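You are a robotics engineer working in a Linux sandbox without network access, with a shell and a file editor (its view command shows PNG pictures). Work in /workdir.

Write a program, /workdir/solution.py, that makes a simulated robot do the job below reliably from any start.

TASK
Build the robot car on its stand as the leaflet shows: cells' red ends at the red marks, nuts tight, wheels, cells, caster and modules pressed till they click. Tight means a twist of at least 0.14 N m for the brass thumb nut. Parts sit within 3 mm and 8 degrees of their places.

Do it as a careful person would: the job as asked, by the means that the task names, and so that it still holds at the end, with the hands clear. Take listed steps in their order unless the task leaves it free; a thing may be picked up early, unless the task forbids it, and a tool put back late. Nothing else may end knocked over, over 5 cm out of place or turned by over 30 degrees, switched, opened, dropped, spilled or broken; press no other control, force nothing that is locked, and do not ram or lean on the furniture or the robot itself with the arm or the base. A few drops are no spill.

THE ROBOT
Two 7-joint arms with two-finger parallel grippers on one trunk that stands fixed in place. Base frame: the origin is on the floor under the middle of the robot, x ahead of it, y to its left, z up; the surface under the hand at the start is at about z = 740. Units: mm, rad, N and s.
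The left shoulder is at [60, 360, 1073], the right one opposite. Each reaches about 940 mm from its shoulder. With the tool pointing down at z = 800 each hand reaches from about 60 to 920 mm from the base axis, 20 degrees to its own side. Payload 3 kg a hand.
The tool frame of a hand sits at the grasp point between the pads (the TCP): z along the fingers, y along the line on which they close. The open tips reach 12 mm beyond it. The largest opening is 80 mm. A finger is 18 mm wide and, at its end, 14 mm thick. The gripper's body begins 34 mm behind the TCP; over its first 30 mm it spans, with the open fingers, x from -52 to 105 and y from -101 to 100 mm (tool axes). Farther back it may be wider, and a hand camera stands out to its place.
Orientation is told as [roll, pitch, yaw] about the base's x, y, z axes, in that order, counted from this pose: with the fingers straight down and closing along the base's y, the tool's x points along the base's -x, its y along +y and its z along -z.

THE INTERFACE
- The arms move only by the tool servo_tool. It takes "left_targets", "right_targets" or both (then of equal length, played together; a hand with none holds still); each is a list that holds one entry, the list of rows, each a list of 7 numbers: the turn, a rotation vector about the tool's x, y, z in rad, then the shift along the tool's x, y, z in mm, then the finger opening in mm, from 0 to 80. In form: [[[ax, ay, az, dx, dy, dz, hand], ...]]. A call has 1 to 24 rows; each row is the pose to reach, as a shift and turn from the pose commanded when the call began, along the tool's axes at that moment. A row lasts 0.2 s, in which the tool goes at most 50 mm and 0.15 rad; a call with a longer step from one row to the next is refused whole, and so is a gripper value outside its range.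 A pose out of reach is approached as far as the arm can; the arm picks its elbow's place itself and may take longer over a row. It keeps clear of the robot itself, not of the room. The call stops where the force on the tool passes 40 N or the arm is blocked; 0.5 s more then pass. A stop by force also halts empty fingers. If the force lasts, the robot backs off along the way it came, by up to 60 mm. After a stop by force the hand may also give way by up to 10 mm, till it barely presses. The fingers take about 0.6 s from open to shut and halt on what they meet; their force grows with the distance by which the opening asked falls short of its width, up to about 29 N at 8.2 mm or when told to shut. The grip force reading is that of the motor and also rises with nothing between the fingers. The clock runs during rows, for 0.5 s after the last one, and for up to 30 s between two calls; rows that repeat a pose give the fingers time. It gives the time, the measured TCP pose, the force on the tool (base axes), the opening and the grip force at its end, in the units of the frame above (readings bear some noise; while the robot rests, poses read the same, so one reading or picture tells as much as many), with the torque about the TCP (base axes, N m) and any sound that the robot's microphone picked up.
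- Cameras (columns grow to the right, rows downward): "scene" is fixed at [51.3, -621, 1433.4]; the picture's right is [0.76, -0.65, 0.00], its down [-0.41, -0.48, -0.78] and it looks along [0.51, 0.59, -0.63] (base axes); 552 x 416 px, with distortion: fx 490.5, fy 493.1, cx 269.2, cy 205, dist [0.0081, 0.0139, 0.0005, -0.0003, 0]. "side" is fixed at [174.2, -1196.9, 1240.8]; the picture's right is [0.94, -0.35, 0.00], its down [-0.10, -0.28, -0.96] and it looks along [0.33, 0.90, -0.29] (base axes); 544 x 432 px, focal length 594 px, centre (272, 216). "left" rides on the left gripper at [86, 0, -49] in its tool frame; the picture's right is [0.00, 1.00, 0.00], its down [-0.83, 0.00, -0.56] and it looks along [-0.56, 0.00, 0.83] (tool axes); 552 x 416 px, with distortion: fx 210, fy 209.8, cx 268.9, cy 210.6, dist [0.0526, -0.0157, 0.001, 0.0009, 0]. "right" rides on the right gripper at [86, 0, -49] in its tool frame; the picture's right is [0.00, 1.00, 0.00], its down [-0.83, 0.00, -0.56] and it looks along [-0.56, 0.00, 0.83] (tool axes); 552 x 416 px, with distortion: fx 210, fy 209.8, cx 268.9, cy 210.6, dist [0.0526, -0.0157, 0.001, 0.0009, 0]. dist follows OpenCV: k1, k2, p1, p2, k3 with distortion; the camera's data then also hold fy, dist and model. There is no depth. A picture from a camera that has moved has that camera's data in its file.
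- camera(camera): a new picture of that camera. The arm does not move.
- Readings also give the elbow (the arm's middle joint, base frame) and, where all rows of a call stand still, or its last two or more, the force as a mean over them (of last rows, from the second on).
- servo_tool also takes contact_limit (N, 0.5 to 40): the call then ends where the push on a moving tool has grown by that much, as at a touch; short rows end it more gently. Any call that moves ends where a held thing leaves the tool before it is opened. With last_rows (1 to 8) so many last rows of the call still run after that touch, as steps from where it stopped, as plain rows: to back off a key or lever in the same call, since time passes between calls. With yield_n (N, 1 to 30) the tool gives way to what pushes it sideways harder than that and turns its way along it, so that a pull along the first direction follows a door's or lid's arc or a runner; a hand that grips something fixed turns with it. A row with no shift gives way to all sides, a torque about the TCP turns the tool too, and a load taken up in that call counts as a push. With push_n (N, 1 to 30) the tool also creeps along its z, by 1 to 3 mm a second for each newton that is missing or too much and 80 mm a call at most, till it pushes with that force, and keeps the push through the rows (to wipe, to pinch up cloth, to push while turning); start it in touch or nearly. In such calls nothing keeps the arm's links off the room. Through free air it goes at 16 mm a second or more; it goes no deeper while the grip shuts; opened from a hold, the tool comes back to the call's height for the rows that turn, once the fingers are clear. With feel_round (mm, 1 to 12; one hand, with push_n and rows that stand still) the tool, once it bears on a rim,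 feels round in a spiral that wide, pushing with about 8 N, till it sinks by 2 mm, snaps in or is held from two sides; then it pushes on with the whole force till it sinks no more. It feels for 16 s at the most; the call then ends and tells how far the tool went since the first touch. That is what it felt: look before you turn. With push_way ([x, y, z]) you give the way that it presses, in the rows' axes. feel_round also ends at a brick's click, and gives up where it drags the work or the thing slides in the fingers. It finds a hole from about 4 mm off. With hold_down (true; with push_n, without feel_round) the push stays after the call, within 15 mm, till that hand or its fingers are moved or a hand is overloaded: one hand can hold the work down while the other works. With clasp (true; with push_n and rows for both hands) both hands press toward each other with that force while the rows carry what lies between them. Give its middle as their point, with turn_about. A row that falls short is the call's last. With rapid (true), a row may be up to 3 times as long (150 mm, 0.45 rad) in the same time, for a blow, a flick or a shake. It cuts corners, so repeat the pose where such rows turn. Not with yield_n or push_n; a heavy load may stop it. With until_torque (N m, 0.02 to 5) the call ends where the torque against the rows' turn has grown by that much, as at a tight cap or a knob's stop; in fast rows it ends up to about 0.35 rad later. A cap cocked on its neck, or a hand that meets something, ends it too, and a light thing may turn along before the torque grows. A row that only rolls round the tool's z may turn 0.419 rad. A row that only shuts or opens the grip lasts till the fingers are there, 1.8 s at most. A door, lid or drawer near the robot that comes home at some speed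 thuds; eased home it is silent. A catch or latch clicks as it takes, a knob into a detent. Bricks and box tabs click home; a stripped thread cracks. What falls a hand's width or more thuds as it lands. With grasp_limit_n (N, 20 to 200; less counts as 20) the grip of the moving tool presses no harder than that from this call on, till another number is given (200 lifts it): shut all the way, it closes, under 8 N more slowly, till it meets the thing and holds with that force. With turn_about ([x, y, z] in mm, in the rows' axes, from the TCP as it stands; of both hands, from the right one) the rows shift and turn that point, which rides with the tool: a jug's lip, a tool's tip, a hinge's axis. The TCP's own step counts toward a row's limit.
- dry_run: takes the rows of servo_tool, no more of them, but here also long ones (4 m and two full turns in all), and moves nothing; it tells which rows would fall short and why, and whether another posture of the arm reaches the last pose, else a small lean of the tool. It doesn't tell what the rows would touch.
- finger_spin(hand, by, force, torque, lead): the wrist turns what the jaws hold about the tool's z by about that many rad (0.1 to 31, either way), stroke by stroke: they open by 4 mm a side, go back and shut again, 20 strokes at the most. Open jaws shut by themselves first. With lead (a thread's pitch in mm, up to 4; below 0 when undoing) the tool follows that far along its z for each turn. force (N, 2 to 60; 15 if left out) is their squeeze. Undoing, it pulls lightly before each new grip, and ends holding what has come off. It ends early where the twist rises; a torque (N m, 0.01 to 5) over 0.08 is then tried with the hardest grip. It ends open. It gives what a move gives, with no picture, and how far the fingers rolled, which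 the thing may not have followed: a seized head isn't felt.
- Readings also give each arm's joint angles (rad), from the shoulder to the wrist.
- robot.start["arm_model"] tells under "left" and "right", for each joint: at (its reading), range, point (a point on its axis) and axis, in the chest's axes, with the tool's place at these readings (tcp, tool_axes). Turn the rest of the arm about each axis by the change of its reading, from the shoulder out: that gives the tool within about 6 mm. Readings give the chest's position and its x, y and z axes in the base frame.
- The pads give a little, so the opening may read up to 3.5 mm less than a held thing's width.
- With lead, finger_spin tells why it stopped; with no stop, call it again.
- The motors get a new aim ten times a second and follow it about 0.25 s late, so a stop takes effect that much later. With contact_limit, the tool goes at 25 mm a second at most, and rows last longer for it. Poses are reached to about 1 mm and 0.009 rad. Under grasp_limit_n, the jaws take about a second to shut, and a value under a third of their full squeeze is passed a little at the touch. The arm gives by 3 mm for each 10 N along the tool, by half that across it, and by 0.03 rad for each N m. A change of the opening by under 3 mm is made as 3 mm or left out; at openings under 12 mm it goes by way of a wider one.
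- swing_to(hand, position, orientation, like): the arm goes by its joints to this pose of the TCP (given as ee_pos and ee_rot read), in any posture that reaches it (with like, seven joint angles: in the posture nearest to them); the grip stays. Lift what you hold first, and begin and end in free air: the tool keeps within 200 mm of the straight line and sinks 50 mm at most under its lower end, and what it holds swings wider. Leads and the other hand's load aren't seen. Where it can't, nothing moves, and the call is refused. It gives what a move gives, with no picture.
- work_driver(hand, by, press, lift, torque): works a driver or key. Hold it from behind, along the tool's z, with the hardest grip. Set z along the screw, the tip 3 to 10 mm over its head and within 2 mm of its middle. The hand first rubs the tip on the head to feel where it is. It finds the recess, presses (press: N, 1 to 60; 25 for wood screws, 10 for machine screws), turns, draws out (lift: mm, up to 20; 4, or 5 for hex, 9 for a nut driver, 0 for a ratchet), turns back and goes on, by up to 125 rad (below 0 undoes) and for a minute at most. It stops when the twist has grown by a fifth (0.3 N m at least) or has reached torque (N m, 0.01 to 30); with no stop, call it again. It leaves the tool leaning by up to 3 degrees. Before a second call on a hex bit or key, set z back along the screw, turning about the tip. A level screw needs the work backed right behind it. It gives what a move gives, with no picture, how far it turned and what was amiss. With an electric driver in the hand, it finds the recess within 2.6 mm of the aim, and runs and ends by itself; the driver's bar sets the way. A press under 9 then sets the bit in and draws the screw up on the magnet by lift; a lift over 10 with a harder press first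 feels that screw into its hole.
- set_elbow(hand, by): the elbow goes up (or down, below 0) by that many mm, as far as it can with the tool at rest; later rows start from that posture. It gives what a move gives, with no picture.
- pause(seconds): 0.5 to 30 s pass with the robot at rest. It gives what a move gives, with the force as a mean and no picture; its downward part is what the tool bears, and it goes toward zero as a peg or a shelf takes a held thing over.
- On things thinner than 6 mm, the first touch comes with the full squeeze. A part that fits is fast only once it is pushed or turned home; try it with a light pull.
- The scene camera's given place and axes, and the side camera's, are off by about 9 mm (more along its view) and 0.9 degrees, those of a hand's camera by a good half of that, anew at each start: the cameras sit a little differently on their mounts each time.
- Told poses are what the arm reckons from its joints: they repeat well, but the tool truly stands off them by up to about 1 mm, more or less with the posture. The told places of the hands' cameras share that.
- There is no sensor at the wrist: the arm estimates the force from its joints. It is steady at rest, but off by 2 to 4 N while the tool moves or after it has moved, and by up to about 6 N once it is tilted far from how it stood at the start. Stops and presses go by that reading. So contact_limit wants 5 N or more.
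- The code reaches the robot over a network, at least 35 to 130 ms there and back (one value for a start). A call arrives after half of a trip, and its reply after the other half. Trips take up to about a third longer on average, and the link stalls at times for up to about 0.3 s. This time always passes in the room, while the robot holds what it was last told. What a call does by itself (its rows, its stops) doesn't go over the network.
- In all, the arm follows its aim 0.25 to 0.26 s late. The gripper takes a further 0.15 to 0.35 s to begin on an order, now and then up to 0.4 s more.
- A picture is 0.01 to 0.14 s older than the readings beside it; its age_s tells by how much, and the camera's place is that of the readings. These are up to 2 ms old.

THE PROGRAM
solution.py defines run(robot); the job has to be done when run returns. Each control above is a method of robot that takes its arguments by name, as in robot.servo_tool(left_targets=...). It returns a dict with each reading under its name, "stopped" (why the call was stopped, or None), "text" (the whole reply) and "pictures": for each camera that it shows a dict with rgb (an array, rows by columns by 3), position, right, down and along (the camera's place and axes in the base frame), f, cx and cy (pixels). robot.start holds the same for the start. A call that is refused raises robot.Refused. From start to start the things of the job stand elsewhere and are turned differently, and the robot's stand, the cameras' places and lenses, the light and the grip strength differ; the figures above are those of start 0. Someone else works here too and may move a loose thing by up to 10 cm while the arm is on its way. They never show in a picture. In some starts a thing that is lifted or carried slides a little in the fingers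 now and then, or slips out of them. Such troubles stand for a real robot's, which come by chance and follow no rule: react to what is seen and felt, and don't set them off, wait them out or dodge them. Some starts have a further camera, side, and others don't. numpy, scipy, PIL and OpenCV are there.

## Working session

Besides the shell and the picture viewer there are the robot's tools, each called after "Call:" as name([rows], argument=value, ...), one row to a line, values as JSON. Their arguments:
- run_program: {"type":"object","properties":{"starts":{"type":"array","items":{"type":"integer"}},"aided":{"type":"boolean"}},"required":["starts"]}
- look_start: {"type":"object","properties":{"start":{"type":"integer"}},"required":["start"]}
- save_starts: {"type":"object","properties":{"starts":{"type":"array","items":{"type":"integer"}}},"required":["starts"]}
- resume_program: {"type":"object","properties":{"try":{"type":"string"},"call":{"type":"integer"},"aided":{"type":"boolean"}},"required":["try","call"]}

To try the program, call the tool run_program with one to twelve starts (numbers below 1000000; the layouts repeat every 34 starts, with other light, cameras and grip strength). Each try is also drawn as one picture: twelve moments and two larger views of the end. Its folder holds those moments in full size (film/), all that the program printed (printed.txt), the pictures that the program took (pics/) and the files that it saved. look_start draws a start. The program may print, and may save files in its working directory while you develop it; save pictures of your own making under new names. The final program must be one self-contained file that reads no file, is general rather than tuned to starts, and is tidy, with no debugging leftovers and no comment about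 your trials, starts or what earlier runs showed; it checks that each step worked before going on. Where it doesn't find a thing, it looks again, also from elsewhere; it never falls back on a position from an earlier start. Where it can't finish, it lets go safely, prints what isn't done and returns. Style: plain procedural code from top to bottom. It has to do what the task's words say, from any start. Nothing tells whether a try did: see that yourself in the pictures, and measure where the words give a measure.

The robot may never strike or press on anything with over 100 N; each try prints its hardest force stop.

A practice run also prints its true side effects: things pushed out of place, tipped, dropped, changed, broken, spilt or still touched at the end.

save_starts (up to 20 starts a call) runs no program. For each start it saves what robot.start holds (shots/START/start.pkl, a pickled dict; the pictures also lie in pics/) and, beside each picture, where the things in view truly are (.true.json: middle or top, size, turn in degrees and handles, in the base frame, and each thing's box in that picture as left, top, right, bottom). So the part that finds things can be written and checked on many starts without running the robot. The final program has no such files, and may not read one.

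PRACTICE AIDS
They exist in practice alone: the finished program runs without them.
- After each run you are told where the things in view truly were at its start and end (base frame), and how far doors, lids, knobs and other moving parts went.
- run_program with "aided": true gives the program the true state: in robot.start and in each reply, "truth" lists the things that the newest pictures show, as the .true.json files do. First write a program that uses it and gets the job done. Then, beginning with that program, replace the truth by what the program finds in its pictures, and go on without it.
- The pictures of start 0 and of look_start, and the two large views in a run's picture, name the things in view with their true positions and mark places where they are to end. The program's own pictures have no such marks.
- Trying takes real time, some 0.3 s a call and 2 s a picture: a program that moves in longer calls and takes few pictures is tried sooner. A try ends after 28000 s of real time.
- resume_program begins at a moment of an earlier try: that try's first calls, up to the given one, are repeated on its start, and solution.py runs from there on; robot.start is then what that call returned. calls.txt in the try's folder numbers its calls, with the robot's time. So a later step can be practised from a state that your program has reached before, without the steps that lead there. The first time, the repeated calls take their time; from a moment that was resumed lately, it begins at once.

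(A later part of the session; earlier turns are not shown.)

```bash
cd /workdir && cat src/c_render.py src/d_find.py
```

```text
# ---------------------------------------------------------------- drawing models into pictures

SUBPIXELS = np.array([(-0.375, -0.125), (0.125, -0.375), (0.375, 0.125), (-0.125, 0.375)])
LENSES = {}


def lens_of(picture):
    """The lens matrix, its distortion and the rays through four spots of each pixel."""
    matrix = np.array([[picture["f"], 0, picture["cx"]], [0, picture.get("fy", picture["f"]), picture["cy"]], [0, 0, 1.0]])
    dist = np.array(picture.get("dist", np.zeros(5)), float)
    key = matrix.tobytes() + dist.tobytes()
    if key not in LENSES:
        rows, columns = picture["rgb"].shape[:2]
        spots = np.mgrid[:rows, :columns][::-1].transpose(1, 2, 0)[None] + SUBPIXELS[:, None, None]
        flat = cv2.undistortPoints(spots.reshape(-1, 1, 2), matrix, dist).reshape(4, rows, columns, 2)
        rays = np.stack([flat[..., 0], flat[..., 1], np.ones(flat.shape[:3])]).astype(np.float32)
        LENSES[key] = {"matrix": matrix, "dist": dist, "rays": rays, "size": np.array([columns, rows])}
    return LENSES[key]


def project(lens, points):
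    """Pixels of points given in the camera's axes."""
    points = np.atleast_2d(points)
    flat = np.clip(points[:, :2] / np.maximum(points[:, 2:], 1.0), -1.6, 1.6)
    square = np.minimum((flat ** 2).sum(1, keepdims=True), 2.6)
    k1, k2, p1, p2 = lens["dist"][:4]
    bent = flat * (1 + k1 * square + k2 * square ** 2 + 2 * flat @ [[p2], [p1]]) + square * [p2, p1]
    return bent * lens["matrix"].diagonal()[:2] + lens["matrix"][:2, 2]


def window_of(lens, points, margin):
    """The part of the picture that holds these points: left, top, right, bottom."""
    pixels = project(lens, points)
    low = np.clip(pixels.min(0) - margin, 0, lens["size"])
    high = np.clip(pixels.max(0) + margin + 1, 0, lens["size"])
    return np.r_[low, high].astype(int)


def crop(image, window):
    return image[window[1]:window[3], window[0]:window[2]]


def corners_of(model):
    return np.concatenate([body["corners"] for body in model])


def middle_of(model):
    corners = corners_of(model)
    return (corners.min(0) + corners.max(0)) / 2


def draw(lens, items, window, spots=4):
    """Ray-casts items (model, pose in the camera's axes). Gives each spot's face and nearness, and the faces."""
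    rays = lens["rays"][:, :spots, window[1]:window[3], window[0]:window[2]]
    near = np.zeros(rays.shape[1:], np.float32)
    label = np.zeros(rays.shape[1:], np.int32)
    owners, colours = [-1], [(1, 1, 1)]
    for index, (model, pose) in enumerate(items):
        for body in model:
            faces = len(owners) + body["faces"]
            owners += [index] * (body["faces"][-1] + 1)
            colours += [body["colour"]] * (body["faces"][-1] + 1)
            corners = carry(pose, body["corners"])
            bounds = window_of(lens, corners, 2 + 0.01 * (window[2] - window[0])) - np.tile(window[:2], 2)
            x0, y0, x1, y1 = np.clip(bounds, 0, np.tile(window[2:] - window[:2], 2))
            if x1 <= x0 or y1 <= y0 or corners[:, 2].max() < 5:
                continue
            turned = body["normals"] @ pose[:3, :3].T
            reach = body["reach"] + turned @ pose[:3, 3] + 1e-6
            front = reach < 0
            if not front.any():
                continue
            slopes = (turned / reach[:, None]).astype(np.float32)
            part = rays[:, :, y0:y1, x0:x1].reshape(3, -1)
            entries = slopes[front] @ part
            entry = entries.min(0)
            hit = np.flatnonzero(entry > np.maximum((slopes[~front] @ part).max(0), near[:, y0:y1, x0:x1].ravel()))
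            where = np.unravel_index(hit, (spots, y1 - y0, x1 - x0))
            near[:, y0:y1, x0:x1][where] = entry[hit]
            label[:, y0:y1, x0:x1][where] = faces[front][entries[:, hit].argmin(0)]
    return {"label": label, "near": near, "owners": np.array(owners), "colours": np.array(colours, np.float32), "rays": rays}


def blur(image, sigma):
    return cv2.GaussianBlur(image, (0, 0), sigma, borderType=cv2.BORDER_REPLICATE)


def paint(seen, drawing, sigma):
    """The drawing with each face in the colours that the picture has there."""
    label = drawing["label"]
    count = len(drawing["owners"])
    top, bottom = label.max(0).astype(np.float32), label.min(0).astype(np.float32)
    kernel = np.ones((3, 3), np.uint8)
    weight = np.where(cv2.dilate(top, kernel) == cv2.erode(bottom, kernel), 1, np.where(top == bottom, 0.15, 0.02))
    weighted = np.dstack([seen * weight[..., None], weight]).astype(np.float32)
    sums = np.stack([np.bincount(label.ravel(), np.tile(weighted[..., k].ravel(), len(label)), count) for k in range(4)], 1)
    sums /= len(label)
    kinds = np.unique(np.c_[drawing["owners"], drawing["colours"]], axis=0, return_inverse=True)[1].ravel()
    pooled = np.stack([np.bincount(kinds, sums[:, k]) for k in range(4)], 1)[kinds]
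    pooled += 0.5 * np.c_[drawing["colours"] * np.median(seen, (0, 1)), np.ones(count)]
    means = (sums[:, :3] + 1.5 * pooled[:, :3] / pooled[:, 3:]) / (sums[:, 3:] + 1.5)
    painted = np.zeros_like(seen)
    shares = np.bincount(label.ravel(), minlength=count)
    large = shares > 60 * len(label)
    for plane in label:
        painted += np.where(large[:, None], 0, means).astype(np.float32)[plane] / len(label)
    for face in np.flatnonzero(large):
        cover = (label == face).mean(0, dtype=np.float32)
        x, y, w, h = cv2.boundingRect((cover > 0).astype(np.uint8))
        cover = cover[y:y + h, x:x + w, None]
        span = 2 * int(1.3 * sigma) + 1
        local = cv2.blur(cv2.blur(weighted[y:y + h, x:x + w] * cover, (span, span)), (span, span))
        painted[y:y + h, x:x + w] += cover * (local[..., :3] + 0.01 * means[face]) / (local[..., 3:] + 0.01)
    return painted


def slopes_of(image):
    return [cv2.Sobel(image, -1, dx, 1 - dx, scale=0.125) for dx in (1, 0)]


def edge_terms(view, items, sigma):
    """Compares the first item with the picture along its edges; the other items may hide it.

    Gives the normal equations of a small move in the camera's axes, and the sums of agreeing and of all edges.
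    """
    lens = view["lens"]
    window = window_of(lens, carry(items[0][1], corners_of(items[0][0])), 6 + 4 * sigma)
    if min(window[2:] - window[:2]) < 8:
        return np.zeros((6, 6)), np.zeros(6), 0.0, 0.0
    seen = crop(view["rgb"], window)
    drawing = draw(lens, items, window, 4 if sigma < 1.5 else 1)
    painted = blur(paint(seen, drawing, 3 + 2 * sigma), 0.75)
    seen_band, model_band = (blur(image, sigma) - blur(image, 2 * sigma + 1) for image in (seen, painted))
    slopes, seen_slopes = slopes_of(model_band), slopes_of(seen_band)
    model_power, seen_power, common = (blur((a[0] * b[0] + a[1] * b[1]) @ np.ones(3, np.float32), 1.5 + sigma)
                                       for a, b in ((slopes, slopes), (seen_slopes, seen_slopes), (slopes, seen_slopes)))
    floor = (1.6 / sigma) ** 2
    agreement = common / np.sqrt((model_power + 0.1 * floor) * (seen_power + 0.1 * floor))
    weight = np.clip(0.4 + 0.6 * agreement, 0.15, 1) ** 2 / (0.5 * (model_power + seen_power) + floor)

    kernel = np.ones((2 * int(1.5 + sigma) + 1,) * 2, np.uint8)
    faces, near = drawing["label"][0], drawing["near"][0]
    own = cv2.dilate(np.where(drawing["owners"][faces] == 0, near, 0), kernel)
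    edges = cv2.morphologyEx(faces.astype(np.float32), cv2.MORPH_GRADIENT, kernel) > 0
    at = np.nonzero(edges & crop(view["open"], window) & (own > 0) & (own >= cv2.dilate(near, kernel)))
    x, y, w = drawing["rays"][0, 0][at], drawing["rays"][1, 0][at], own[at]
    flow_x = lens["matrix"][0, 0] * np.stack([w, 0 * w, -x * w, -x * y, 1 + x * x, -y], 1)
    flow_y = lens["matrix"][1, 1] * np.stack([0 * w, w, -y * w, -1 - y * y, x * y, x], 1)
    rows = -(slopes[0][at][:, :, None] * flow_x[:, None] + slopes[1][at][:, :, None] * flow_y[:, None])
    scaled = (rows * weight[at][:, None, None]).reshape(-1, 6)
    shown = model_power[at] / (model_power[at] + floor)
    return (scaled.T @ rows.reshape(-1, 6), scaled.T @ (seen_band - model_band)[at].ravel(),
            float((shown * agreement[at]).sum()), float(shown.sum()))


def items_in(view, model, pose, others):
    to_camera = inverse(view["camera"])
    return [(m, to_camera @ p) for m, p in [(model, pose), *others]] + view["hand"]


def fit(model, pose, views, slack, sigmas, others=(), axes=np.eye(3), prior=None):
    """Moves a model till its edges lie on the pictures'. Gives its pose and how well they agree (0 to 1).

    slack tells how far it is likely to be off the prior pose: along the axes in mm, then about them in degrees.
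    """
    prior = pose if prior is None else prior
    middle = middle_of(model)
    firmness = 1 / np.r_[slack[:3], np.radians(slack[3:])] ** 2
    for sigma in sigmas:
        pivot = frame(carry(pose, middle), axes)
        off = np.r_[(pivot[:3, 3] - carry(prior, middle)) @ axes, turn_of(pose @ inverse(prior)) @ axes]
        matrix, vector, agreeing, shown = np.diag(firmness), -firmness * off, 0.0, 0.0
        for view in views:
            terms = edge_terms(view, items_in(view, model, pose, others), sigma)
            change = adjoint(inverse(view["camera"]) @ pivot)
            matrix += 0.1 * change.T @ terms[0] @ change
            vector += 0.13 * change.T @ terms[1]
            agreeing, shown = agreeing + terms[2], shown + terms[3]
        step = np.linalg.solve(matrix, vector)
        pose = pivot @ frame(step[:3], step[3:]) @ inverse(pivot) @ pose
    return pose, agreeing / (shown + 10)


# ---------------------------------------------------------------- the hand cameras

DESIGN_MOUNT = frame((86, 0, -49), np.array([[0, -0.8268, -0.5625], [1, 0, 0], [0, -0.5625, 0.8268]]))


def view_of(picture, tool, mount, opening):
    """A picture with its camera's pose and the fingers that stand in it."""
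    lens = lens_of(picture)
    rgb = picture["rgb"].astype(np.float32)
    free = np.ones(rgb.shape[:2], bool)
    free[int(project(lens, carry(inverse(mount), (18, 0, -37)))[0, 1]):] = False
    return {"lens": lens, "rgb": rgb, "camera": tool @ mount, "open": free, "hand": [(finger_models(round(opening, 1)), inverse(mount))]}


def pad_spots(dark):
    """The middles of the two largest dark patches, left one first."""
    dark = cv2.morphologyEx(dark.astype(np.uint8), cv2.MORPH_OPEN, np.ones((7, 7), np.uint8))
    _, _, stats, middles = cv2.connectedComponentsWithStats(dark)
    return np.array(sorted(middles[1 + np.argsort(-stats[1:, 4])[:2]].tolist()))


def mount_from(pictures, opening):
    """Where the camera truly sits on the hand, from the open fingers in several pictures."""
    lens, fingers = lens_of(pictures[0]), finger_models(opening)
    window = np.array([90, 235, 450, 375])
    grey = crop(np.max([picture["rgb"].mean(2) for picture in pictures], 0), window)
    seen = pad_spots(grey < (2 * np.percentile(grey, 1.5) + np.median(grey)) / 3)
    pose = inverse(DESIGN_MOUNT)
    for _ in range(3 if len(seen) == 2 else 0):
        drawing = draw(lens, [(fingers, pose)], window, 1)
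        drawn = pad_spots(drawing["colours"][drawing["label"][0], 0] < 0.5)
        scale = length(drawn[1] - drawn[0]) / length(seen[1] - seen[0])
        spots = [(spots.mean(0) + window[:2] - lens["matrix"][:2, 2]) / lens["matrix"][0, 0] for spots in (seen, drawn)]
        pose = frame(pose[2, 3] * np.r_[spots[0] * scale - spots[1], scale - 1]) @ pose
    views = [dict(view_of(picture, pose, inverse(pose), opening), hand=[]) for picture in pictures]
    pose, agreement = fit(fingers, pose, views, (6, 6, 6, 0.5, 0.5, 0.5), (2.5, 2, 1.6, 1.3, 1, 1))
    return inverse(pose), agreement


# ---------------------------------------------------------------- finding things in a picture

def ramp(values, start, end):
    return np.clip((values - start) / (end - start), 0, 1)


def likeness(view, colour):
    """How much each pixel looks like a colour, from 0 to 1."""
    if "hsv" not in view:
        rgb = view["rgb"] + 1
        small = cv2.resize(rgb, None, fx=0.125, fy=0.125, interpolation=cv2.INTER_AREA)
        steep = cv2.resize(np.tensordot(view["camera"][2, :3], view["lens"]["rays"][:, 0], 1), small.shape[1::-1])
        warmth = small[..., 0] / small[..., 2]
        table = np.median(small[(steep <= np.percentile(steep, 60)) & (warmth >= min(1, np.percentile(warmth, 30)))], 0)
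        tint = small / table / (small / table).mean(2, keepdims=True)
        plain = (np.abs(tint - 1).max(2, keepdims=True) < 0.045).astype(np.float32)
        local = (blur(small * plain, 5) + 0.01 * table) / (blur(plain, 5)[..., None] + 0.01)
        view["hsv"] = cv2.cvtColor(rgb / cv2.resize(local, rgb.shape[1::-1]), cv2.COLOR_RGB2HSV).transpose(2, 0, 1)
    if colour not in view:
        hue, saturation, value = view["hsv"]
        own = cv2.cvtColor(np.float32([[colour]]), cv2.COLOR_RGB2HSV)[0, 0, 0]
        apart = np.abs((hue - own + 180) % 360 - 180)
        if colour == BLACK:
            view[colour] = ramp(value, 0.7, 0.45) * ramp(saturation, 0.55, 0.35)
        elif colour in (WHITE, SILVER):
            view[colour] = ramp(apart, 60, 30) * ramp(saturation, 0.03, 0.08) * ramp(saturation, 0.35, 0.22) * ramp(value, 0.45, 0.7)
        else:
            width = 6 if 10 < own < 60 else 11
            view[colour] = ramp(apart, 2 * width, width * 0.7) * ramp(saturation, 0.18, 0.42) * ramp(value, 0.15, 0.3)
    return view[colour]


def grain_of(image, floor):
    """The direction of the edges in an image, as doubled angles that fade where an edge is faint."""
    across, down = slopes_of(blur(image, 1.0))
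    xx, yy, xy = ((a * b) @ np.ones(image.shape[2], np.float32) for a, b in ((across, across), (down, down), (across, down)))
    return np.dstack([xx - yy, 2 * xy]) / (xx + yy + floor ** 2)[..., None]


def grain_in(view):
    if "grain" not in view:
        view["grain"] = blur(grain_of(np.log(view["rgb"] + 25), 0.03), 0.7)
    return view["grain"]


def on_plane(view, pixel, height):
    """Where the ray through a pixel meets a level plane."""
    flat = cv2.undistortPoints(np.float32([[pixel]]), view["lens"]["matrix"], view["lens"]["dist"])[0, 0]
    ray = view["camera"][:3, :3] @ np.r_[flat, 1]
    return view["camera"][:3, 3] + ray * (height - view["camera"][2, 3]) / min(ray[2], -0.01)


def clear_of(view, things):
    """The pixels that neither the hand nor these things (model, pose) cover."""
    items = view["hand"] + [(model, inverse(view["camera"]) @ pose) for model, pose in things]
    taken = draw(view["lens"], items, np.r_[0, 0, view["lens"]["size"]], 1)["label"][0] > 0
    return view["open"] & (cv2.dilate(taken.astype(np.uint8), np.ones((5, 5), np.uint8)) == 0)


def match(view, free, kind, pose, reach):
    """Slides a model's outline and colours over the free pixels. Gives the best score and the pose there."""
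    lens, model = view["lens"], MODELS[kind]
    in_camera = inverse(view["camera"]) @ pose
    window = window_of(lens, carry(in_camera, corners_of(model)), 4)
    if min(window[2:] - window[:2]) < 10:
        return 0.0, pose
    drawing = draw(lens, [(model, in_camera)], window, 1)
    label = drawing["label"][0]
    body = (label > 0).astype(np.float32)
    shades = drawing["colours"] * np.random.default_rng(0).uniform(0.85, 1.15, (len(drawing["colours"]), 1))
    grain = grain_of(np.dstack([np.log(shades[label]), body]).astype(np.float32), 0.15)
    ring = cv2.dilate(body, np.ones((9, 9), np.uint8)) - cv2.dilate(body, np.ones((3, 3), np.uint8))
    wide = np.clip(window + [-reach, -reach, reach, reach], 0, np.tile(lens["size"], 2))
    mask = crop(free, wide).astype(np.float32)
    scores = cv2.matchTemplate(crop(grain_in(view), wide) * mask[..., None], grain, cv2.TM_CCORR) / (np.linalg.norm(grain, axis=2).sum() + 10)
    for colour in {part["colour"] for part in model}:
        area = (drawing["colours"] == np.float32(colour)).all(1)[label].astype(np.float32)
        weights = area * (0.35 / (body.sum() + 10) + 0.06 / (area.sum() + 20))
        if colour == KINDS[kind][0]:
            weights -= 0.35 * ring / (ring.sum() + 10)
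        scores += cv2.matchTemplate(crop(likeness(view, colour), wide) * mask, weights, cv2.TM_CCORR)
    _, score, _, spot = cv2.minMaxLoc(scores)
    middle = carry(pose, middle_of(model))
    pixel = project(lens, carry(in_camera, middle_of(model)))[0] + spot + wide[:2] - window[:2]
    return score, frame(on_plane(view, pixel, middle[2]) - middle) @ pose


def resting(kind, rest, place, yaw, floor):
    """The pose of a part that rests on a floor with its middle over a place."""
    pose = spin(Z, yaw) @ rest
    middle = carry(pose, middle_of(MODELS[kind]))
    return shift(place[0] - middle[0], place[1] - middle[1], floor - carry(pose, SKINS[kind])[:, 2].min()) @ pose


def spots_of(view, free, kind, allowed):
    """Places on the table where a kind's own colour shows, each with its strength."""
    size = np.sqrt(np.prod(np.sort(np.ptp(SKINS[kind], axis=0))[1:]))
    sigma = 0.25 * size * view["lens"]["matrix"][0, 0] / (view["camera"][2, 3] - TABLE)
    shown = likeness(view, KINDS[kind][0]) * free
    strength = blur(shown, sigma) - blur(shown, 2 * sigma)
    peaks = np.argwhere((strength == cv2.dilate(strength, np.ones((2 * int(sigma) + 3,) * 2, np.uint8))) & (strength > 0.03))
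    spots = [(strength[row, column], on_plane(view, (column, row), TABLE + 0.1 * size + 8)) for row, column in peaks]
    return [spot for spot in spots if allowed(spot[1]) and length(spot[1] - view["camera"][:3, 3]) < 2.2 * (view["camera"][2, 3] - TABLE)]


def guesses_at(view, free, kind, place, floor):
    """The ways in which a part may lie near a place, by their scores."""
    radius = np.linalg.norm(SKINS[kind] - middle_of(MODELS[kind]), axis=1).max()
    reach = int((0.35 * radius + 7) * view["lens"]["matrix"][0, 0] / length(view["camera"][:3, 3] - place)) + 4
    guesses = []
    for rest, period in KINDS[kind][1]:
        for yaw in np.linspace(0, period, int(np.ceil(period / min(20, 400 / radius))), endpoint=False):
            guesses.append(match(view, free, kind, resting(kind, rest, place, yaw, floor), reach))
    return sorted(guesses, key=lambda guess: -guess[0])


def showing(view, free, kind, pose):
    """How well a view would show a part: the share of it on free pixels, and its size there in pixels a mm."""
    points = carry(inverse(view["camera"]) @ pose, SKINS[kind][::7])
    pixels = project(view["lens"], points).round().astype(int)
    inside = ((pixels >= 3) & (pixels < view["lens"]["size"] - 3)).all(1) & (points[:, 2] > 10)
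    return free[pixels[inside, 1], pixels[inside, 0]].sum() / len(points), view["lens"]["matrix"][0, 0] / length(points.mean(0))


def rest_slack(kind):
    """How far a found part may be off its guess. Cells and the caster also lie askew on the board."""
    return (20, 20, 4, 8, 8, 30) if kind in ("cell", "caster") else (20, 20, 1.2, 2, 2, 30)


def search(kind, views, frees, allowed, floor_at, count):
    """Looks for so many things of a kind at allowed places. Gives them as (quality, pose), the best first."""
    model = MODELS[kind]
    spots = [spot for view, free in zip(views, frees) for spot in spots_of(view, free, kind, allowed)]
    radius = np.linalg.norm(SKINS[kind] - middle_of(model), axis=1).max()
    places = []
    for _, place in sorted(spots, key=lambda spot: -spot[0]):
        if all(length(place - other) > 0.5 * radius + 4 for other in places):
            places.append(place)
    found = []
    for place in places[:4 * count + 4]:
        if sum(quality > 0.8 for quality, _ in found) >= count:
            break
        if any(quality > 0.6 and length((carry(pose, middle_of(model)) - place)[:2]) < radius for quality, pose in found):
            continue
        rough = resting(kind, KINDS[kind][1][0][0], place, 0, floor_at(kind, place))
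        shown = [showing(view, free, kind, rough) for view, free in zip(views, frees)]
        order = sorted(range(len(views)), key=lambda k: -shown[k][0] ** 2 * shown[k][1])
        best = [k for k in order[:3] if k == order[0] or shown[k][0] > 0.6 and shown[k][1] > 0.6 * shown[order[0]][1]]
        guesses = guesses_at(views[best[0]], frees[best[0]], kind, place, floor_at(kind, place))
        tried = []
        for score, pose in guesses:
            if score > max(0.3, 0.85 * guesses[0][0]) and len(tried) < 4 and all(gap_between(kind, pose, other) > 6 for _, other in tried):
                pose, agreement = fit(model, pose, [views[k] for k in best], rest_slack(kind), (2.5, 2, 1.5, 1.2, 1))
                score = np.mean([match(views[k], frees[k], kind, pose, 1)[0] for k in best])
                tried.append((0.5 * (agreement + score), pose))
        found += sorted(tried, key=lambda trial: -trial[0])[:1]
    kept = []
    for quality, pose in sorted(found, key=lambda trial: -trial[0]):
        if all(length(carry(pose, middle_of(model)) - carry(other, middle_of(model))) > 0.55 * radius for _, other in kept):
            kept.append((quality, pose))
    return kept


def gap_between(kind, pose, other):
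    """The most that any point of a part moves from one pose to another."""
    points = corners_of(MODELS[kind])
    return np.linalg.norm(carry(pose, points) - carry(other, points), axis=1).max()


def line_strength(views, frees, pose, start, end):
    """How clearly the views show an edge along a line."""
    total = 0.0
    for view, free in zip(views, frees):
        pixels = project(view["lens"], carry(inverse(view["camera"]) @ pose, np.linspace(start, end, 80)))
        way = np.gradient(pixels[:, 0] + 1j * pixels[:, 1])
        columns, rows = np.clip(pixels.round().astype(int), 0, view["lens"]["size"] - 1).T
        grain = grain_in(view)[rows, columns] @ [1, 1j]
        total -= np.mean((grain * np.exp(-2j * np.angle(way))).real * free[rows, columns] * (np.abs(pixels[:, 0] - columns) < 1))
    return total


def find_leaflet(views, frees, car):
    """The leaflet leans behind the car: finds the line of its foot, then its two sides."""
    feet = [shift(car[0, 3] + x, car[1, 3], TABLE) @ spin(Z, yaw) for x in range(110, 210, 2) for yaw in range(-6, 7)]
    strengths = np.array([line_strength(views, frees, foot, (0, -200, 0), (0, 200, 0)) for foot in feet])
    first = np.argmax(strengths > 0.7 * strengths.max())
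    foot = feet[first + strengths[first:first + 30].argmax()]
    edges = [((0, -212, 0), (0, 212, 0), 4), ((0, 212, 0), (60, 212, 104), 1), ((0, -212, 0), (60, -212, 104), 1)]
    return max((foot @ shift(y=y) for y in range(-150, 151, 2)),
               key=lambda pose: sum(weight * line_strength(views, frees, pose, start, end) for start, end, weight in edges))
```

```bash
cd /workdir && cat src/e_arm.py src/f_plan.py src/h_job.py
```

```text
# ---------------------------------------------------------------- the arms and the room they need

HAND = [box((-32, 32), (-103, 103), (-110, -34), WHITE, 6), box((-52, -27), (-45, 45), (-90, -45), WHITE),
        hull([(x, y, z) for x, z in ((93, -47), (106, -65), (85, -105), (30, -105), (30, -60)) for y in (-46, 46)], WHITE)]
HAND_SKIN = np.r_[skin(HAND[:2], 25), HAND[2]["corners"], skin(HAND[2:], 25)]
TIP_CORNERS = np.array([(s * x, y, z) for x, z in ((5.9, 12.3), (8.9, 9.3), (10.2, -23)) for s in (1, -1) for y in (-1, 1)])
LINK_RADII = np.array([78, 65, 62, 65, 55, 55, 56, 48, 50, 50])


def arm_from(start, side):
    model = start["arm_model"][side]
    chest = frame(start["chest position"], np.array(start["chest axes"]).T)
    axes = np.array(model["axis"]) @ chest[:3, :3].T
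    return {"side": side, "sign": 1 if side == "left" else -1, "at": np.array(model["at"]), "range": np.array(model["range"]).T,
            "axes": axes / np.linalg.norm(axes, axis=1, keepdims=True), "points": carry(chest, model["point"]),
            "tool at": chest @ frame(model["tcp"], np.array(model["tool_axes"]).T), "mount": DESIGN_MOUNT, "opening": 80.0, "load": None}


def chain(arm, joints):
    """The tool's poses and the joints' axes and points, for rows of joint angles."""
    poses = np.tile(np.eye(4), (len(joints), 1, 1))
    turn, axes, points = poses[:, :3, :3], [], []
    for axis, point, change in zip(arm["axes"], arm["points"], (joints - arm["at"]).T[..., None, None]):
        axes.append(turn @ axis)
        points.append(turn @ point + poses[:, :3, 3])
        across = cross_matrix(axis)
        turn[:] = turn @ (np.eye(3) + np.sin(change) * across + (1 - np.cos(change)) * (across @ across))
        poses[:, :3, 3] = points[-1] - turn @ point
    return poses @ arm["tool at"], np.stack(axes, 1), np.stack(points, 1)


def solve_joints(arm, tools, joints):
    """Joint angles for tool poses, from these first guesses, and which of them were reached."""
    low, high = arm["range"][0] + 0.12, arm["range"][1] - 0.12
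    low[3] = 0.62
    joints, going = np.clip(joints, low, high), np.arange(len(joints))
    for _ in range(30):
        poses, axes, points = chain(arm, joints[going])
        turns = Rotation.from_matrix(tools[going, :3, :3] @ poses[:, :3, :3].transpose(0, 2, 1)).as_rotvec()
        errors = np.c_[(tools[going, :3, 3] - poses[:, :3, 3]) / 300, turns]
        slopes = np.concatenate([np.cross(axes, poses[:, None, :3, 3] - points) / 300, axes], 2)
        off = np.abs(errors).max(1) > 0.002
        going, errors, slopes = going[off], errors[off, :, None], slopes[off]
        if not len(going):
            break
        for _ in range(2):
            steps = (slopes @ np.linalg.solve(slopes.transpose(0, 2, 1) @ slopes + 0.001 * np.eye(6), errors))[..., 0]
            slopes[(joints[going] <= low) & (steps < 0) | (joints[going] >= high) & (steps > 0)] = 0
        joints[going] = np.clip(joints[going] + steps / np.maximum(1, np.abs(steps).max(1, keepdims=True) / 0.5), low, high)
    return joints, ~np.isin(np.arange(len(joints)), going)


def link_balls(arm, joints):
    """The middles of balls that wrap the arm from its elbow to its wrist."""
    tools, axes, points = chain(arm, joints)
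    wrist, back, aside = points[:, 5], axes[:, 4] * arm["sign"], axes[:, 5]
    forearm = [wrist + along * back + out * aside for along, out in ((350, 0), (270, 0), (180, 45), (90, 75), (0, 55), (0, 0))]
    return np.stack([points[:, 3]] + forearm + [tools[:, :3, 3] - along * tools[:, :3, 2] for along in (245, 190, 130)], 1)


def room_gaps(world, points):
    """How far points are from the leaflet and from the walls, the sill and the next bench, which lie fixed round the stand."""
    if "leaflet" not in world:
        return np.full(points.shape[:-1], 100.0)
    x, y, z = np.moveaxis(points - world["car"]["pose"][:3, 3], -1, 0)
    leaflet = depth_in(placed(world["leaflet"], MODELS["leaflet"][0]), points)
    return np.min([leaflet, 598 - y, 345 - x, np.maximum(300 - x, 20 - z), np.maximum(y + 620, 60 - x)], 0)


def cloud_of(things):
    return np.concatenate([np.full((1, 3), -999.0)] + [carry(thing["pose"], SKINS[thing["kind"]]) for thing in things])


def arm_gaps(world, arm, joints, cloud):
    """How far the arm's links stay from the room, the things and the other arm."""
    balls = link_balls(arm, joints)
    other = world["arms"]["left" if arm["side"] == "right" else "right"]
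    others = np.r_[link_balls(other, other["joints"][None])[0], carry(other["tool"], [(0, -50, -50), (0, 50, -50), (50, 0, -60)])]
    gaps = [room_gaps(world, balls), balls[..., 2] - TABLE - 5, np.linalg.norm(balls[:, :, None] - others, axis=3).min(2) - 85]
    low = balls[..., 2] < cloud[:, 2].max() + 100
    gaps.append(np.full(low.shape, 200.0))
    gaps[-1][low] = cKDTree(cloud[::5]).query(balls[low], distance_upper_bound=120)[0]
    return (np.min(gaps, 0) - LINK_RADII).min(1)


def tip_corners(opening):
    return TIP_CORNERS * (1, opening / 2 + 14, 1)


def table_gaps(tools, opening):
    """How far the hand stays above the table; its body needs more room than its fingertips."""
    heights = [(tools[:, 2, :3] @ points.T).min(1) for points in (tip_corners(opening), HAND_SKIN)]
    return np.minimum(heights[0], heights[1] - 2) + tools[:, 2, 3] - TABLE


def hand_gap(world, tool, opening, cloud, load=None):
    """How far the hand, and what it carries (kind, pose in the hand), stays from the room and from a cloud of points."""
    points = carry(inverse(tool), cloud)
    outline = carry(tool, np.r_[HAND_SKIN, tip_corners(opening)])
    gap = min(room_gaps(world, outline).min() - 5, 25)
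    groups = [(finger_models(round(opening, 1)), 0), (HAND, 3)]
    if load:
        corners = carry(load[1], SKINS[load[0]])
        groups.append(([box(*zip(corners.min(0), corners.max(0)), WHITE)], 0))
        gap = min(gap, carry(tool, corners)[:, 2].min() - TABLE, room_gaps(world, carry(tool, corners[::20])).min())
    for bodies, margin in groups:
        corners = corners_of(bodies)
        near = points[((points > corners.min(0) - gap - margin) & (points < corners.max(0) + gap + margin)).all(1)]
        gap = min([gap] + [depth_in(body, near).min() - margin for body in bodies if len(near)])
    return gap


def postures(world, arm, tools, cloud, rise=60):
    """For each tool pose: what the best posture costs (inf if none will do), and its joint angles when the tool has risen."""
    costs, risen = np.full(len(tools), np.inf), np.zeros((len(tools), 7))
    wrists = tools[:, :3, 3] - 210 * tools[:, :3, 2] - arm["points"][0]
    near = np.flatnonzero(np.linalg.norm(wrists, axis=1) < 808)
    if not len(near):
        return costs, risen
    seeds = np.array([(-0.35 * elbow, 0.4, elbow, 1.8, 0, 1.0, roll) for elbow in (0, 0.9, -0.9) for roll in (-2.6, -0.8, 1.0)])
    joints = seeds + np.multiply.outer(-arm["sign"] * np.arctan2(wrists[near, 1], wrists[near, 0]), np.eye(7)[0])[:, None]
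    goals = np.repeat(tools[near], len(seeds), 0)
    joints, reached = solve_joints(arm, goals, joints.reshape(-1, 7))
    lifted, cost = joints.copy(), np.full(len(joints), np.inf)
    if reached.any():
        lifted[reached], good = solve_joints(arm, shift(z=rise) @ goals[reached], joints[reached])
        gaps = np.minimum(*(arm_gaps(world, arm, rows[reached], cloud) for rows in (joints, lifted)))
        spare = np.minimum(joints - arm["range"][0], arm["range"][1] - joints)[reached]
        strain = 3 * ramp(spare, 0.5, 0.12).sum(1) + 4 * ramp(joints[reached, 3], 1.05, 0.62) + np.abs(joints[reached]) @ (0, 0, 1, 0, 0.4, 0, 0)
        cost[reached] = np.where(good & (gaps > 5), strain + 5 * ramp(gaps, 35, 5), np.inf)
    best = cost.reshape(len(near), -1).argmin(1) + len(seeds) * np.arange(len(near))
    costs[near], risen[near] = cost[best], lifted[best]
    return costs, risen


def swing_clear(world, arm, start, end, cloud):
    """Whether the arm can go by its joints from one posture to another."""
    joints = np.linspace(start, end, 4 + int(np.abs(end - start).max() / 0.07))
    tools = chain(arm, joints)[0]
    load = arm["load"] and (arm["load"]["kind"], arm["load"]["in hand"])
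    gaps = np.min([arm_gaps(world, arm, joints, cloud) + 5, table_gaps(tools, arm["opening"]),
                   [hand_gap(world, tool, arm["opening"], cloud[::3], load) for tool in tools]], 0)
    along = np.linspace(0, 1, len(gaps))
    return (gaps >= np.minimum(18, np.minimum(gaps[0] - 2 + 40 * along, gaps[-1] - 2 + 40 * (1 - along)))).all()


def route(world, arm, end, cloud):
    """Postures by which the arm can swing to a posture, or None."""
    start = arm["joints"]
    ways = [[end]]
    for height, inward in ((880, 0), (940, 0.1), (1000, 0.3), (1080, 0.5)):
        tools = chain(arm, np.array([start, end]))[0]
        tools[:, :2, 3] += inward * ((400, 200 * arm["sign"]) - tools[:, :2, 3])
        tools[:, 2, 3] = np.maximum(tools[:, 2, 3], height)
        raised, reached = solve_joints(arm, tools, np.array([start, end]))
        if reached.all():
            ways += [[raised[0], end], [raised[1], end], [*raised, end]]
    ready = np.array([0.3, -0.1, 0, 2.2, 0, 1.0, -0.4])
    ways += [way[:1] + [ready] + way[1:] for way in ways if len(way) == 3]
    for way in ways:
        if all(swing_clear(world, arm, a, b, cloud) for a, b in zip([start] + way, way)):
            return way
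    return None


# ---------------------------------------------------------------- choosing grips

# The grip in which a part is fitted: the point between the pads, the line they close on, the part's width there,
# how low the fingertips may go on the part, and the leans of the tool that will do.
UPRIGHT = (0, 7, -7, 14, -14, 21, -21)
GRIPS = {
    "caster": ((0, 0, 11), X, 17.9, 3.8, (0, 15, -15, 25, -25, 38, -38, 42, -42, 46, -57, -60)),
    "cell": ((0, 0, 0), Y, 17.8, -3.5, UPRIGHT),
    "motor": ((4, 0, 0), Y, 19, 4.5, UPRIGHT),
    "wheel": ((0, 0, 11), X, 57.7, 1.8, (33, 30, 27, 24, 21)),
    "deck": ((-30, 0, 0), Y, 58, -3.5, UPRIGHT),
    "nut": ((0, 0, 10), X, 21.3, 6.5, (0, 12, -12, 18, -18, 24, -24)),
    "servo": ((0, 0, 25), Y, 31, 13.5, UPRIGHT),
    "controller": ((-6, 0, 10), Y, 52.6, 6, UPRIGHT),
    "radio": ((0, 0, 20), Y, 6.3, 13, UPRIGHT),
    "buzzer": ((0, 0, 14), Y, 13.6, 8.5, UPRIGHT),
    "lamp": ((0, 0, 15), Y, 11.9, 8.5, UPRIGHT),
    "driver": ((2.2, 0, 20), Y, 21.7, 12, UPRIGHT),
    "sonar": ((2, 0, 20), Y, 44.9, 14, UPRIGHT),
}
# Where else it can be held, to fetch it or turn it over: point, closing line, width.
HOLDS = {
    "caster": [((0, 0, 11), X, 17.9)],
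    "cell": [((0, 0, 0), Y, 17.8)],
    "motor": [((4, 0, 0), Y, 19), ((4, 0, 0), Z, 22.4), ((0, 0, 0), X, 63.8)],
    "wheel": [((0, 0, 10), X, 57.7)],
    "deck": [((-30, 0, 4), Y, 58)],
    "nut": [((0, 0, 9), X, 21.3)],
    "servo": [((0, 0, 17), Y, 31), ((0, 0, 14), X, 12)],
    "controller": [((-6, 0, 10), Y, 52.6)],
    "radio": [((0, 0, 15), X, 18), ((0, 0, 17), Y, 6.3)],
    "buzzer": [((0, 0, 14), X, 13.6), ((0, 0, 14), Y, 13.6)],
    "lamp": [((-2.7, 0, 14.5), X, 17.3), ((0, 0, 14.5), Y, 11.9)],
    "driver": [((2.2, 0, 20), Y, 21.7), ((0, 0, 10), Y, 51.6)],
    "sonar": [((2, 0, 20), Y, 44.9)],
}
ROUND = {"caster": Z, "cell": X, "wheel": Z, "nut": Z}
RISE = 60


def hand_pose(point, closing, up, lean):
    """A tool pose with its pads on a point. It comes from above and leans about the closing line, camera down for a lean over 0."""
    down = closing * (up @ closing) - up
    down = down / length(down)
    return frame(point, np.c_[np.cross(closing, down), closing, down]) @ spin(Y, -lean) @ shift(z=-3.4)


def lowest_tip(tool, up, opening):
    return (carry(tool, tip_corners(opening)) @ up).min()


def twins(kind, pose, rolls=(0,)):
    """The poses in which a round part looks the same and offers a level grip, or one rolled by so many degrees."""
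    if kind not in ROUND:
        return [pose]
    axis, closing, up = ROUND[kind], GRIPS[kind][1], pose[2, :3]
    if abs(up @ axis) > 0.9:
        return [pose @ spin(axis, turn) for turn in range(0, 360, 15)]
    level = np.degrees(np.arctan2(-up @ closing, up @ np.cross(axis, closing)))
    return [pose @ spin(axis, level + half + roll) for roll in rolls for half in ((0, 180) if kind != "cell" else (0,))]


def upturned(kind, pose):
    """Of a cell's twins, the one with its z up."""
    pose = twins(kind, pose)[0] if kind == "cell" else pose
    return pose @ spin(X, 180) if kind == "cell" and pose[2, 2] < 0 else pose


def floor_at(world, kind, place):
    """The height of what a part at this place would rest on."""
    if kind == "deck" and "board" not in world:
        return TABLE + 18
    on_board = "board" in world and depth_in(placed(world["board"]["pose"], MODELS["board"][0]), np.r_[place[:2], TABLE + 3]) < 0
    return TABLE + (0 if not on_board else 18 if kind == "deck" else 6)


def best_pose(world, arm, tools, opening, cloud, extra=0.0, back=None):
    """Of tool poses, the one that costs least to reach with room to spare: (cost, its index, the posture above it)."""
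    best = (np.inf, None, None)
    tools, costs = np.array(tools), np.full(len(tools), np.inf)
    joints, above = np.zeros((len(tools), 7)), table_gaps(tools, opening) >= 1.2
    if above.any():
        costs[above], joints[above] = postures(world, arm, tools[above], cloud, RISE)
    costs += extra
    for k in np.argsort(costs):
        if costs[k] >= best[0]:
            break
        gap = hand_gap(world, tools[k], opening, cloud)
        for way in ([25 * Z] if back is None else [back, back + 25 * Z]) if gap >= 1 else ():
            gap = min(gap, hand_gap(world, frame(way) @ tools[k], opening, cloud))
        cost = costs[k] + 6 * ramp(gap, 4.5, 1) + ramp(gap, 15, 4.5) if gap >= 1 else np.inf
        best = min(best, (cost, k, joints[k]), key=lambda option: option[0])
    return best


def fitting_grips(step, seat):
    """The tool poses, in the part's axes, by which it can be put into its seat; each with its cost."""
    point, closing, width, level, leans = GRIPS[step["kind"]]
    up = -step["way"] @ seat[:3, :3]
    for lean in leans:
        for sign in (1,) if step["kind"] in ROUND and step["kind"] != "cell" else (1, -1):
            grip = hand_pose(point, sign * closing, up.round(), lean)
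            yield frame(up.round() * (level - lowest_tip(grip, up.round(), width))) @ grip, 0.25 * abs(abs(lean) - abs(leans[0]))


def seat_options(world, step, arm, grip, cloud):
    """The best way for a hand to stand at the seat: (cost, the seat's twin in its host's axes, posture)."""
    kind, seat = step["kind"], seat_of(step)
    rolls = step.get("rolls", (0,))
    seats = [seat @ spin(X, roll) for roll in rolls] if kind == "cell" else twins(kind, seat, rolls)
    tools = [frame(-step["way"] * step["short"]) @ twin @ grip for twin in seats]
    extra = 6 * np.abs([tool[2, 1] for tool in tools])
    back = -step["way"] * (step["depth"] + 10) if step["way"][2] == 0 else None
    cost, k, joints = best_pose(world, arm, tools, GRIPS[kind][2] + 4, cloud, extra, back)
    return cost, None if k is None else inverse(step["host"]["pose"]) @ seats[k], joints


def seat_of(step):
    return step["host"]["pose"] @ step["seat"]


def plan_fitting(world, thing, step):
    """The best way to take a part from where it lies straight to its seat, or None."""
    kind, best = thing["kind"], {"cost": np.inf}
    cloud, without = cloud_of(world["things"]), cloud_of([other for other in world["things"] if other is not thing])
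    poses = twins(kind, upturned(kind, thing["pose"])) if kind != "cell" else [upturned(kind, thing["pose"])]
    for grip, cost in sorted(fitting_grips(step, seat_of(step)), key=lambda option: option[1]):
        for arm in world["arms"].values():
            if cost >= best["cost"] - 1:
                break
            tools = [pose @ grip for pose in poses]
            take, k, above = best_pose(world, arm, tools, GRIPS[kind][2] + 9, cloud, 30 * np.abs([tool[2, 1] for tool in tools]))
            if cost + take < best["cost"]:
                put, seat, over_seat = seat_options(world, step, arm, grip, without)
                if cost + take + put < best["cost"]:
                    best = {"cost": cost + take + put, "arm": arm, "pose": poses[k], "grip": grip, "width": GRIPS[kind][2],
                            "above": above, "seat": seat, "over": over_seat}
    return best if "arm" in best else None


def free_spots(world, thing, count):
    """Clear places between the robot and the car, where both hands can work."""
    car = world["car"]["pose"][:2, 3]
    grid = np.array([(x, y) for x in np.arange(max(430, car[0] - 300), car[0] - 160, 20) for y in np.arange(-260, 261, 20)])
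    room = cKDTree(cloud_of([other for other in world["things"] if other is not thing])[::4, :2]).query(grid)[0]
    costs = 12 * ramp(room, 130, 40) + np.abs(grid - (470, np.clip(thing["pose"][1, 3], -100, 100))).sum(1) / 60
    spots = []
    for spot in grid[np.argsort(costs)]:
        if len(spots) < count and all(length(spot - other) > 90 for other in spots):
            spots.append(spot)
    return spots


def holding_grips(world, thing):
    """The ways to take hold of a part as it lies: (twin, tool pose in its axes, width, lean)."""
    kind = thing["kind"]
    floor = floor_at(world, kind, thing["pose"][:3, 3])
    for pose in twins(kind, thing["pose"])[::2 if abs(thing["pose"][2, 2]) > 0.9 else 1]:
        for point, closing, width in HOLDS[kind]:
            line = pose[:3, :3] @ closing
            signs = () if abs(line[2]) > 0.35 else (1,) if kind in ROUND and kind != "cell" else (1, -1)
            for sign, lean in itertools.product(signs, (0, 10, -10, 20, -20, 27, -30, 30, 32, -40, -46, -49, -51)):
                tool = hand_pose(carry(pose, point), sign * line, Z, lean)
                tool[2, 3] += max(0, floor + 1.5 - lowest_tip(tool, Z, width + 9))
                yield pose, inverse(pose) @ tool, width, lean


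def plan_setting(world, thing, rest, spots):
    """The best way to put a part down on one of these spots so that it rests in a given way, or None."""
    kind, options, best = thing["kind"], [], {"cost": np.inf}
    cloud, without = cloud_of(world["things"]), cloud_of([other for other in world["things"] if other is not thing])
    for pose, grip, width, lean in holding_grips(world, thing):
        for tilt, twin in itertools.product((0, 3, -3, 6, -6, 9, -9), twins(kind, rest)[:2]):
            goal = resting(kind, spin((twin @ grip)[:3, 1], tilt) @ twin, (0, 0), 0, TABLE)
            if table_gaps(np.array([goal @ grip, pose @ grip]), width + 9).min() >= 1.2 - 0.5 * (lean == 0):
                options.append((0.04 * abs(lean) + 0.5 * abs(tilt), pose, grip, width, goal))
                break
    for cost, pose, grip, width, goal in sorted(options, key=lambda option: option[0]):
        for arm in world["arms"].values():
            if cost >= best["cost"] - 2.5:
                break
            take, _, above = best_pose(world, arm, [pose @ grip], width + 9, cloud)
            if cost + take < best["cost"] - 1:
                goals = [shift(*spot) @ spin(Z, yaw) @ goal for spot in spots for yaw in range(0, 360, 30)]
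                put, k, over = best_pose(world, arm, [shift(z=0.6) @ place @ grip for place in goals], width + 9, without,
                                         np.repeat(np.arange(len(spots)), 12))
                if cost + take + put < best["cost"]:
                    best = {"cost": cost + take + put, "arm": arm, "pose": pose, "grip": grip, "width": width,
                            "above": above, "goal": goals[k], "rest": rest, "over": over}
    return best if "arm" in best else None


def tilt_between(kind, pose, other):
    """By how many degrees a part must be tipped to rest in one way instead of the other."""
    if kind in ROUND:
        return abs(np.diff(np.degrees(np.arccos(np.clip([pose[2, :3] @ ROUND[kind], other[2, :3] @ ROUND[kind]], -1, 1))))[0])
    return np.degrees(np.arccos(np.clip(pose[2, :3] @ other[2, :3], -1, 1)))


def plan_move(world, thing, step):
    """Straight to the seat if that can be done with ease, else to a free spot and as near upright as it can be turned."""
    kind = thing["kind"]
    fitting = plan_fitting(world, thing, step)
    if fitting and (fitting["cost"] < 16 or thing.get("moved")):
        return fitting
    home = step.get("home", LEVEL)
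    now = tilt_between(kind, thing["pose"], home)
    rests = [rest for rest, _ in KINDS[kind][1] if tilt_between(kind, rest, home) < now + 12]
    spots = free_spots(world, thing, 3)
    for rest in sorted(rests, key=lambda rest: tilt_between(kind, rest, home) + 0.1 * tilt_between(kind, rest, thing["pose"])):
        setting = plan_setting(world, thing, rest, spots)
        if setting and (not fitting or setting["cost"] < fitting["cost"] - 4):
            return setting
        if fitting:
            break
    return fitting


# ---------------------------------------------------------------- the job

def leaflet_steps():
    """Each part with what it goes onto, its seat there, the way and depth it goes in, and how far short of home the hand lets go."""
    def step(name, kind, host, seat, depth, short=0.0, way=-Z, **more):
        return dict(more, name=name, kind=kind, host=host, seat=seat, depth=depth, short=short, way=way)

    return [
        step("caster", "caster", "chassis", shift(-86.9), 15, 1.0, home=spin(X, 66)),
        step("left cell", "cell", "chassis", shift(6.15, 12.5, 9.4), 9, 5.5),
        step("right cell", "cell", "chassis", shift(6.15, -12.5, 9.4), 9, 8.0, rolls=(10, 15, 20)),
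        step("left motor", "motor", "chassis", shift(12.25, 39.25, 11.2), 18, 4.0),
        step("right motor", "motor", "chassis", shift(12.25, -39.25, 11.2) @ spin(X, 180), 18, 4.0, home=spin(X, 180)),
        step("left wheel", "wheel", "left motor", shift(21.05, 14.25) @ ALONG_Y, 10, way=-Y, rolls=(0, 8, -8, 16, -16)),
        step("right wheel", "wheel", "right motor", shift(21.05, 14.25) @ ALONG_Y, 10, way=Y, rolls=(0, 8, -8, 16, -16)),
        step("deck", "deck", "chassis", shift(z=POST), 17.4),
        step("front nut", "nut", "deck", shift(-50, 0, DECK), 13.8),
        step("rear nut", "nut", "deck", shift(50, 0, DECK), 13.8),
        step("servo", "servo", "deck", shift(-78.7, 0, DECK), 5.4),
        step("controller", "controller", "deck", shift(-0.4, 0, DECK), 4),
        step("radio", "radio", "deck", shift(-3.3, 39.9, DECK), 5.4),
        step("buzzer", "buzzer", "deck", shift(-3.3, -39.9, DECK), 5.4),
        step("left lamp", "lamp", "deck", shift(-99.3, 19.8, DECK), 5.4),
        step("right lamp", "lamp", "deck", shift(-99.3, -19.8, DECK), 5.4),
        step("driver", "driver", "controller", shift(-6, 0, 6), 8.3),
        step("sonar", "sonar", "servo", shift(z=29), 4.9),
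    ]
```

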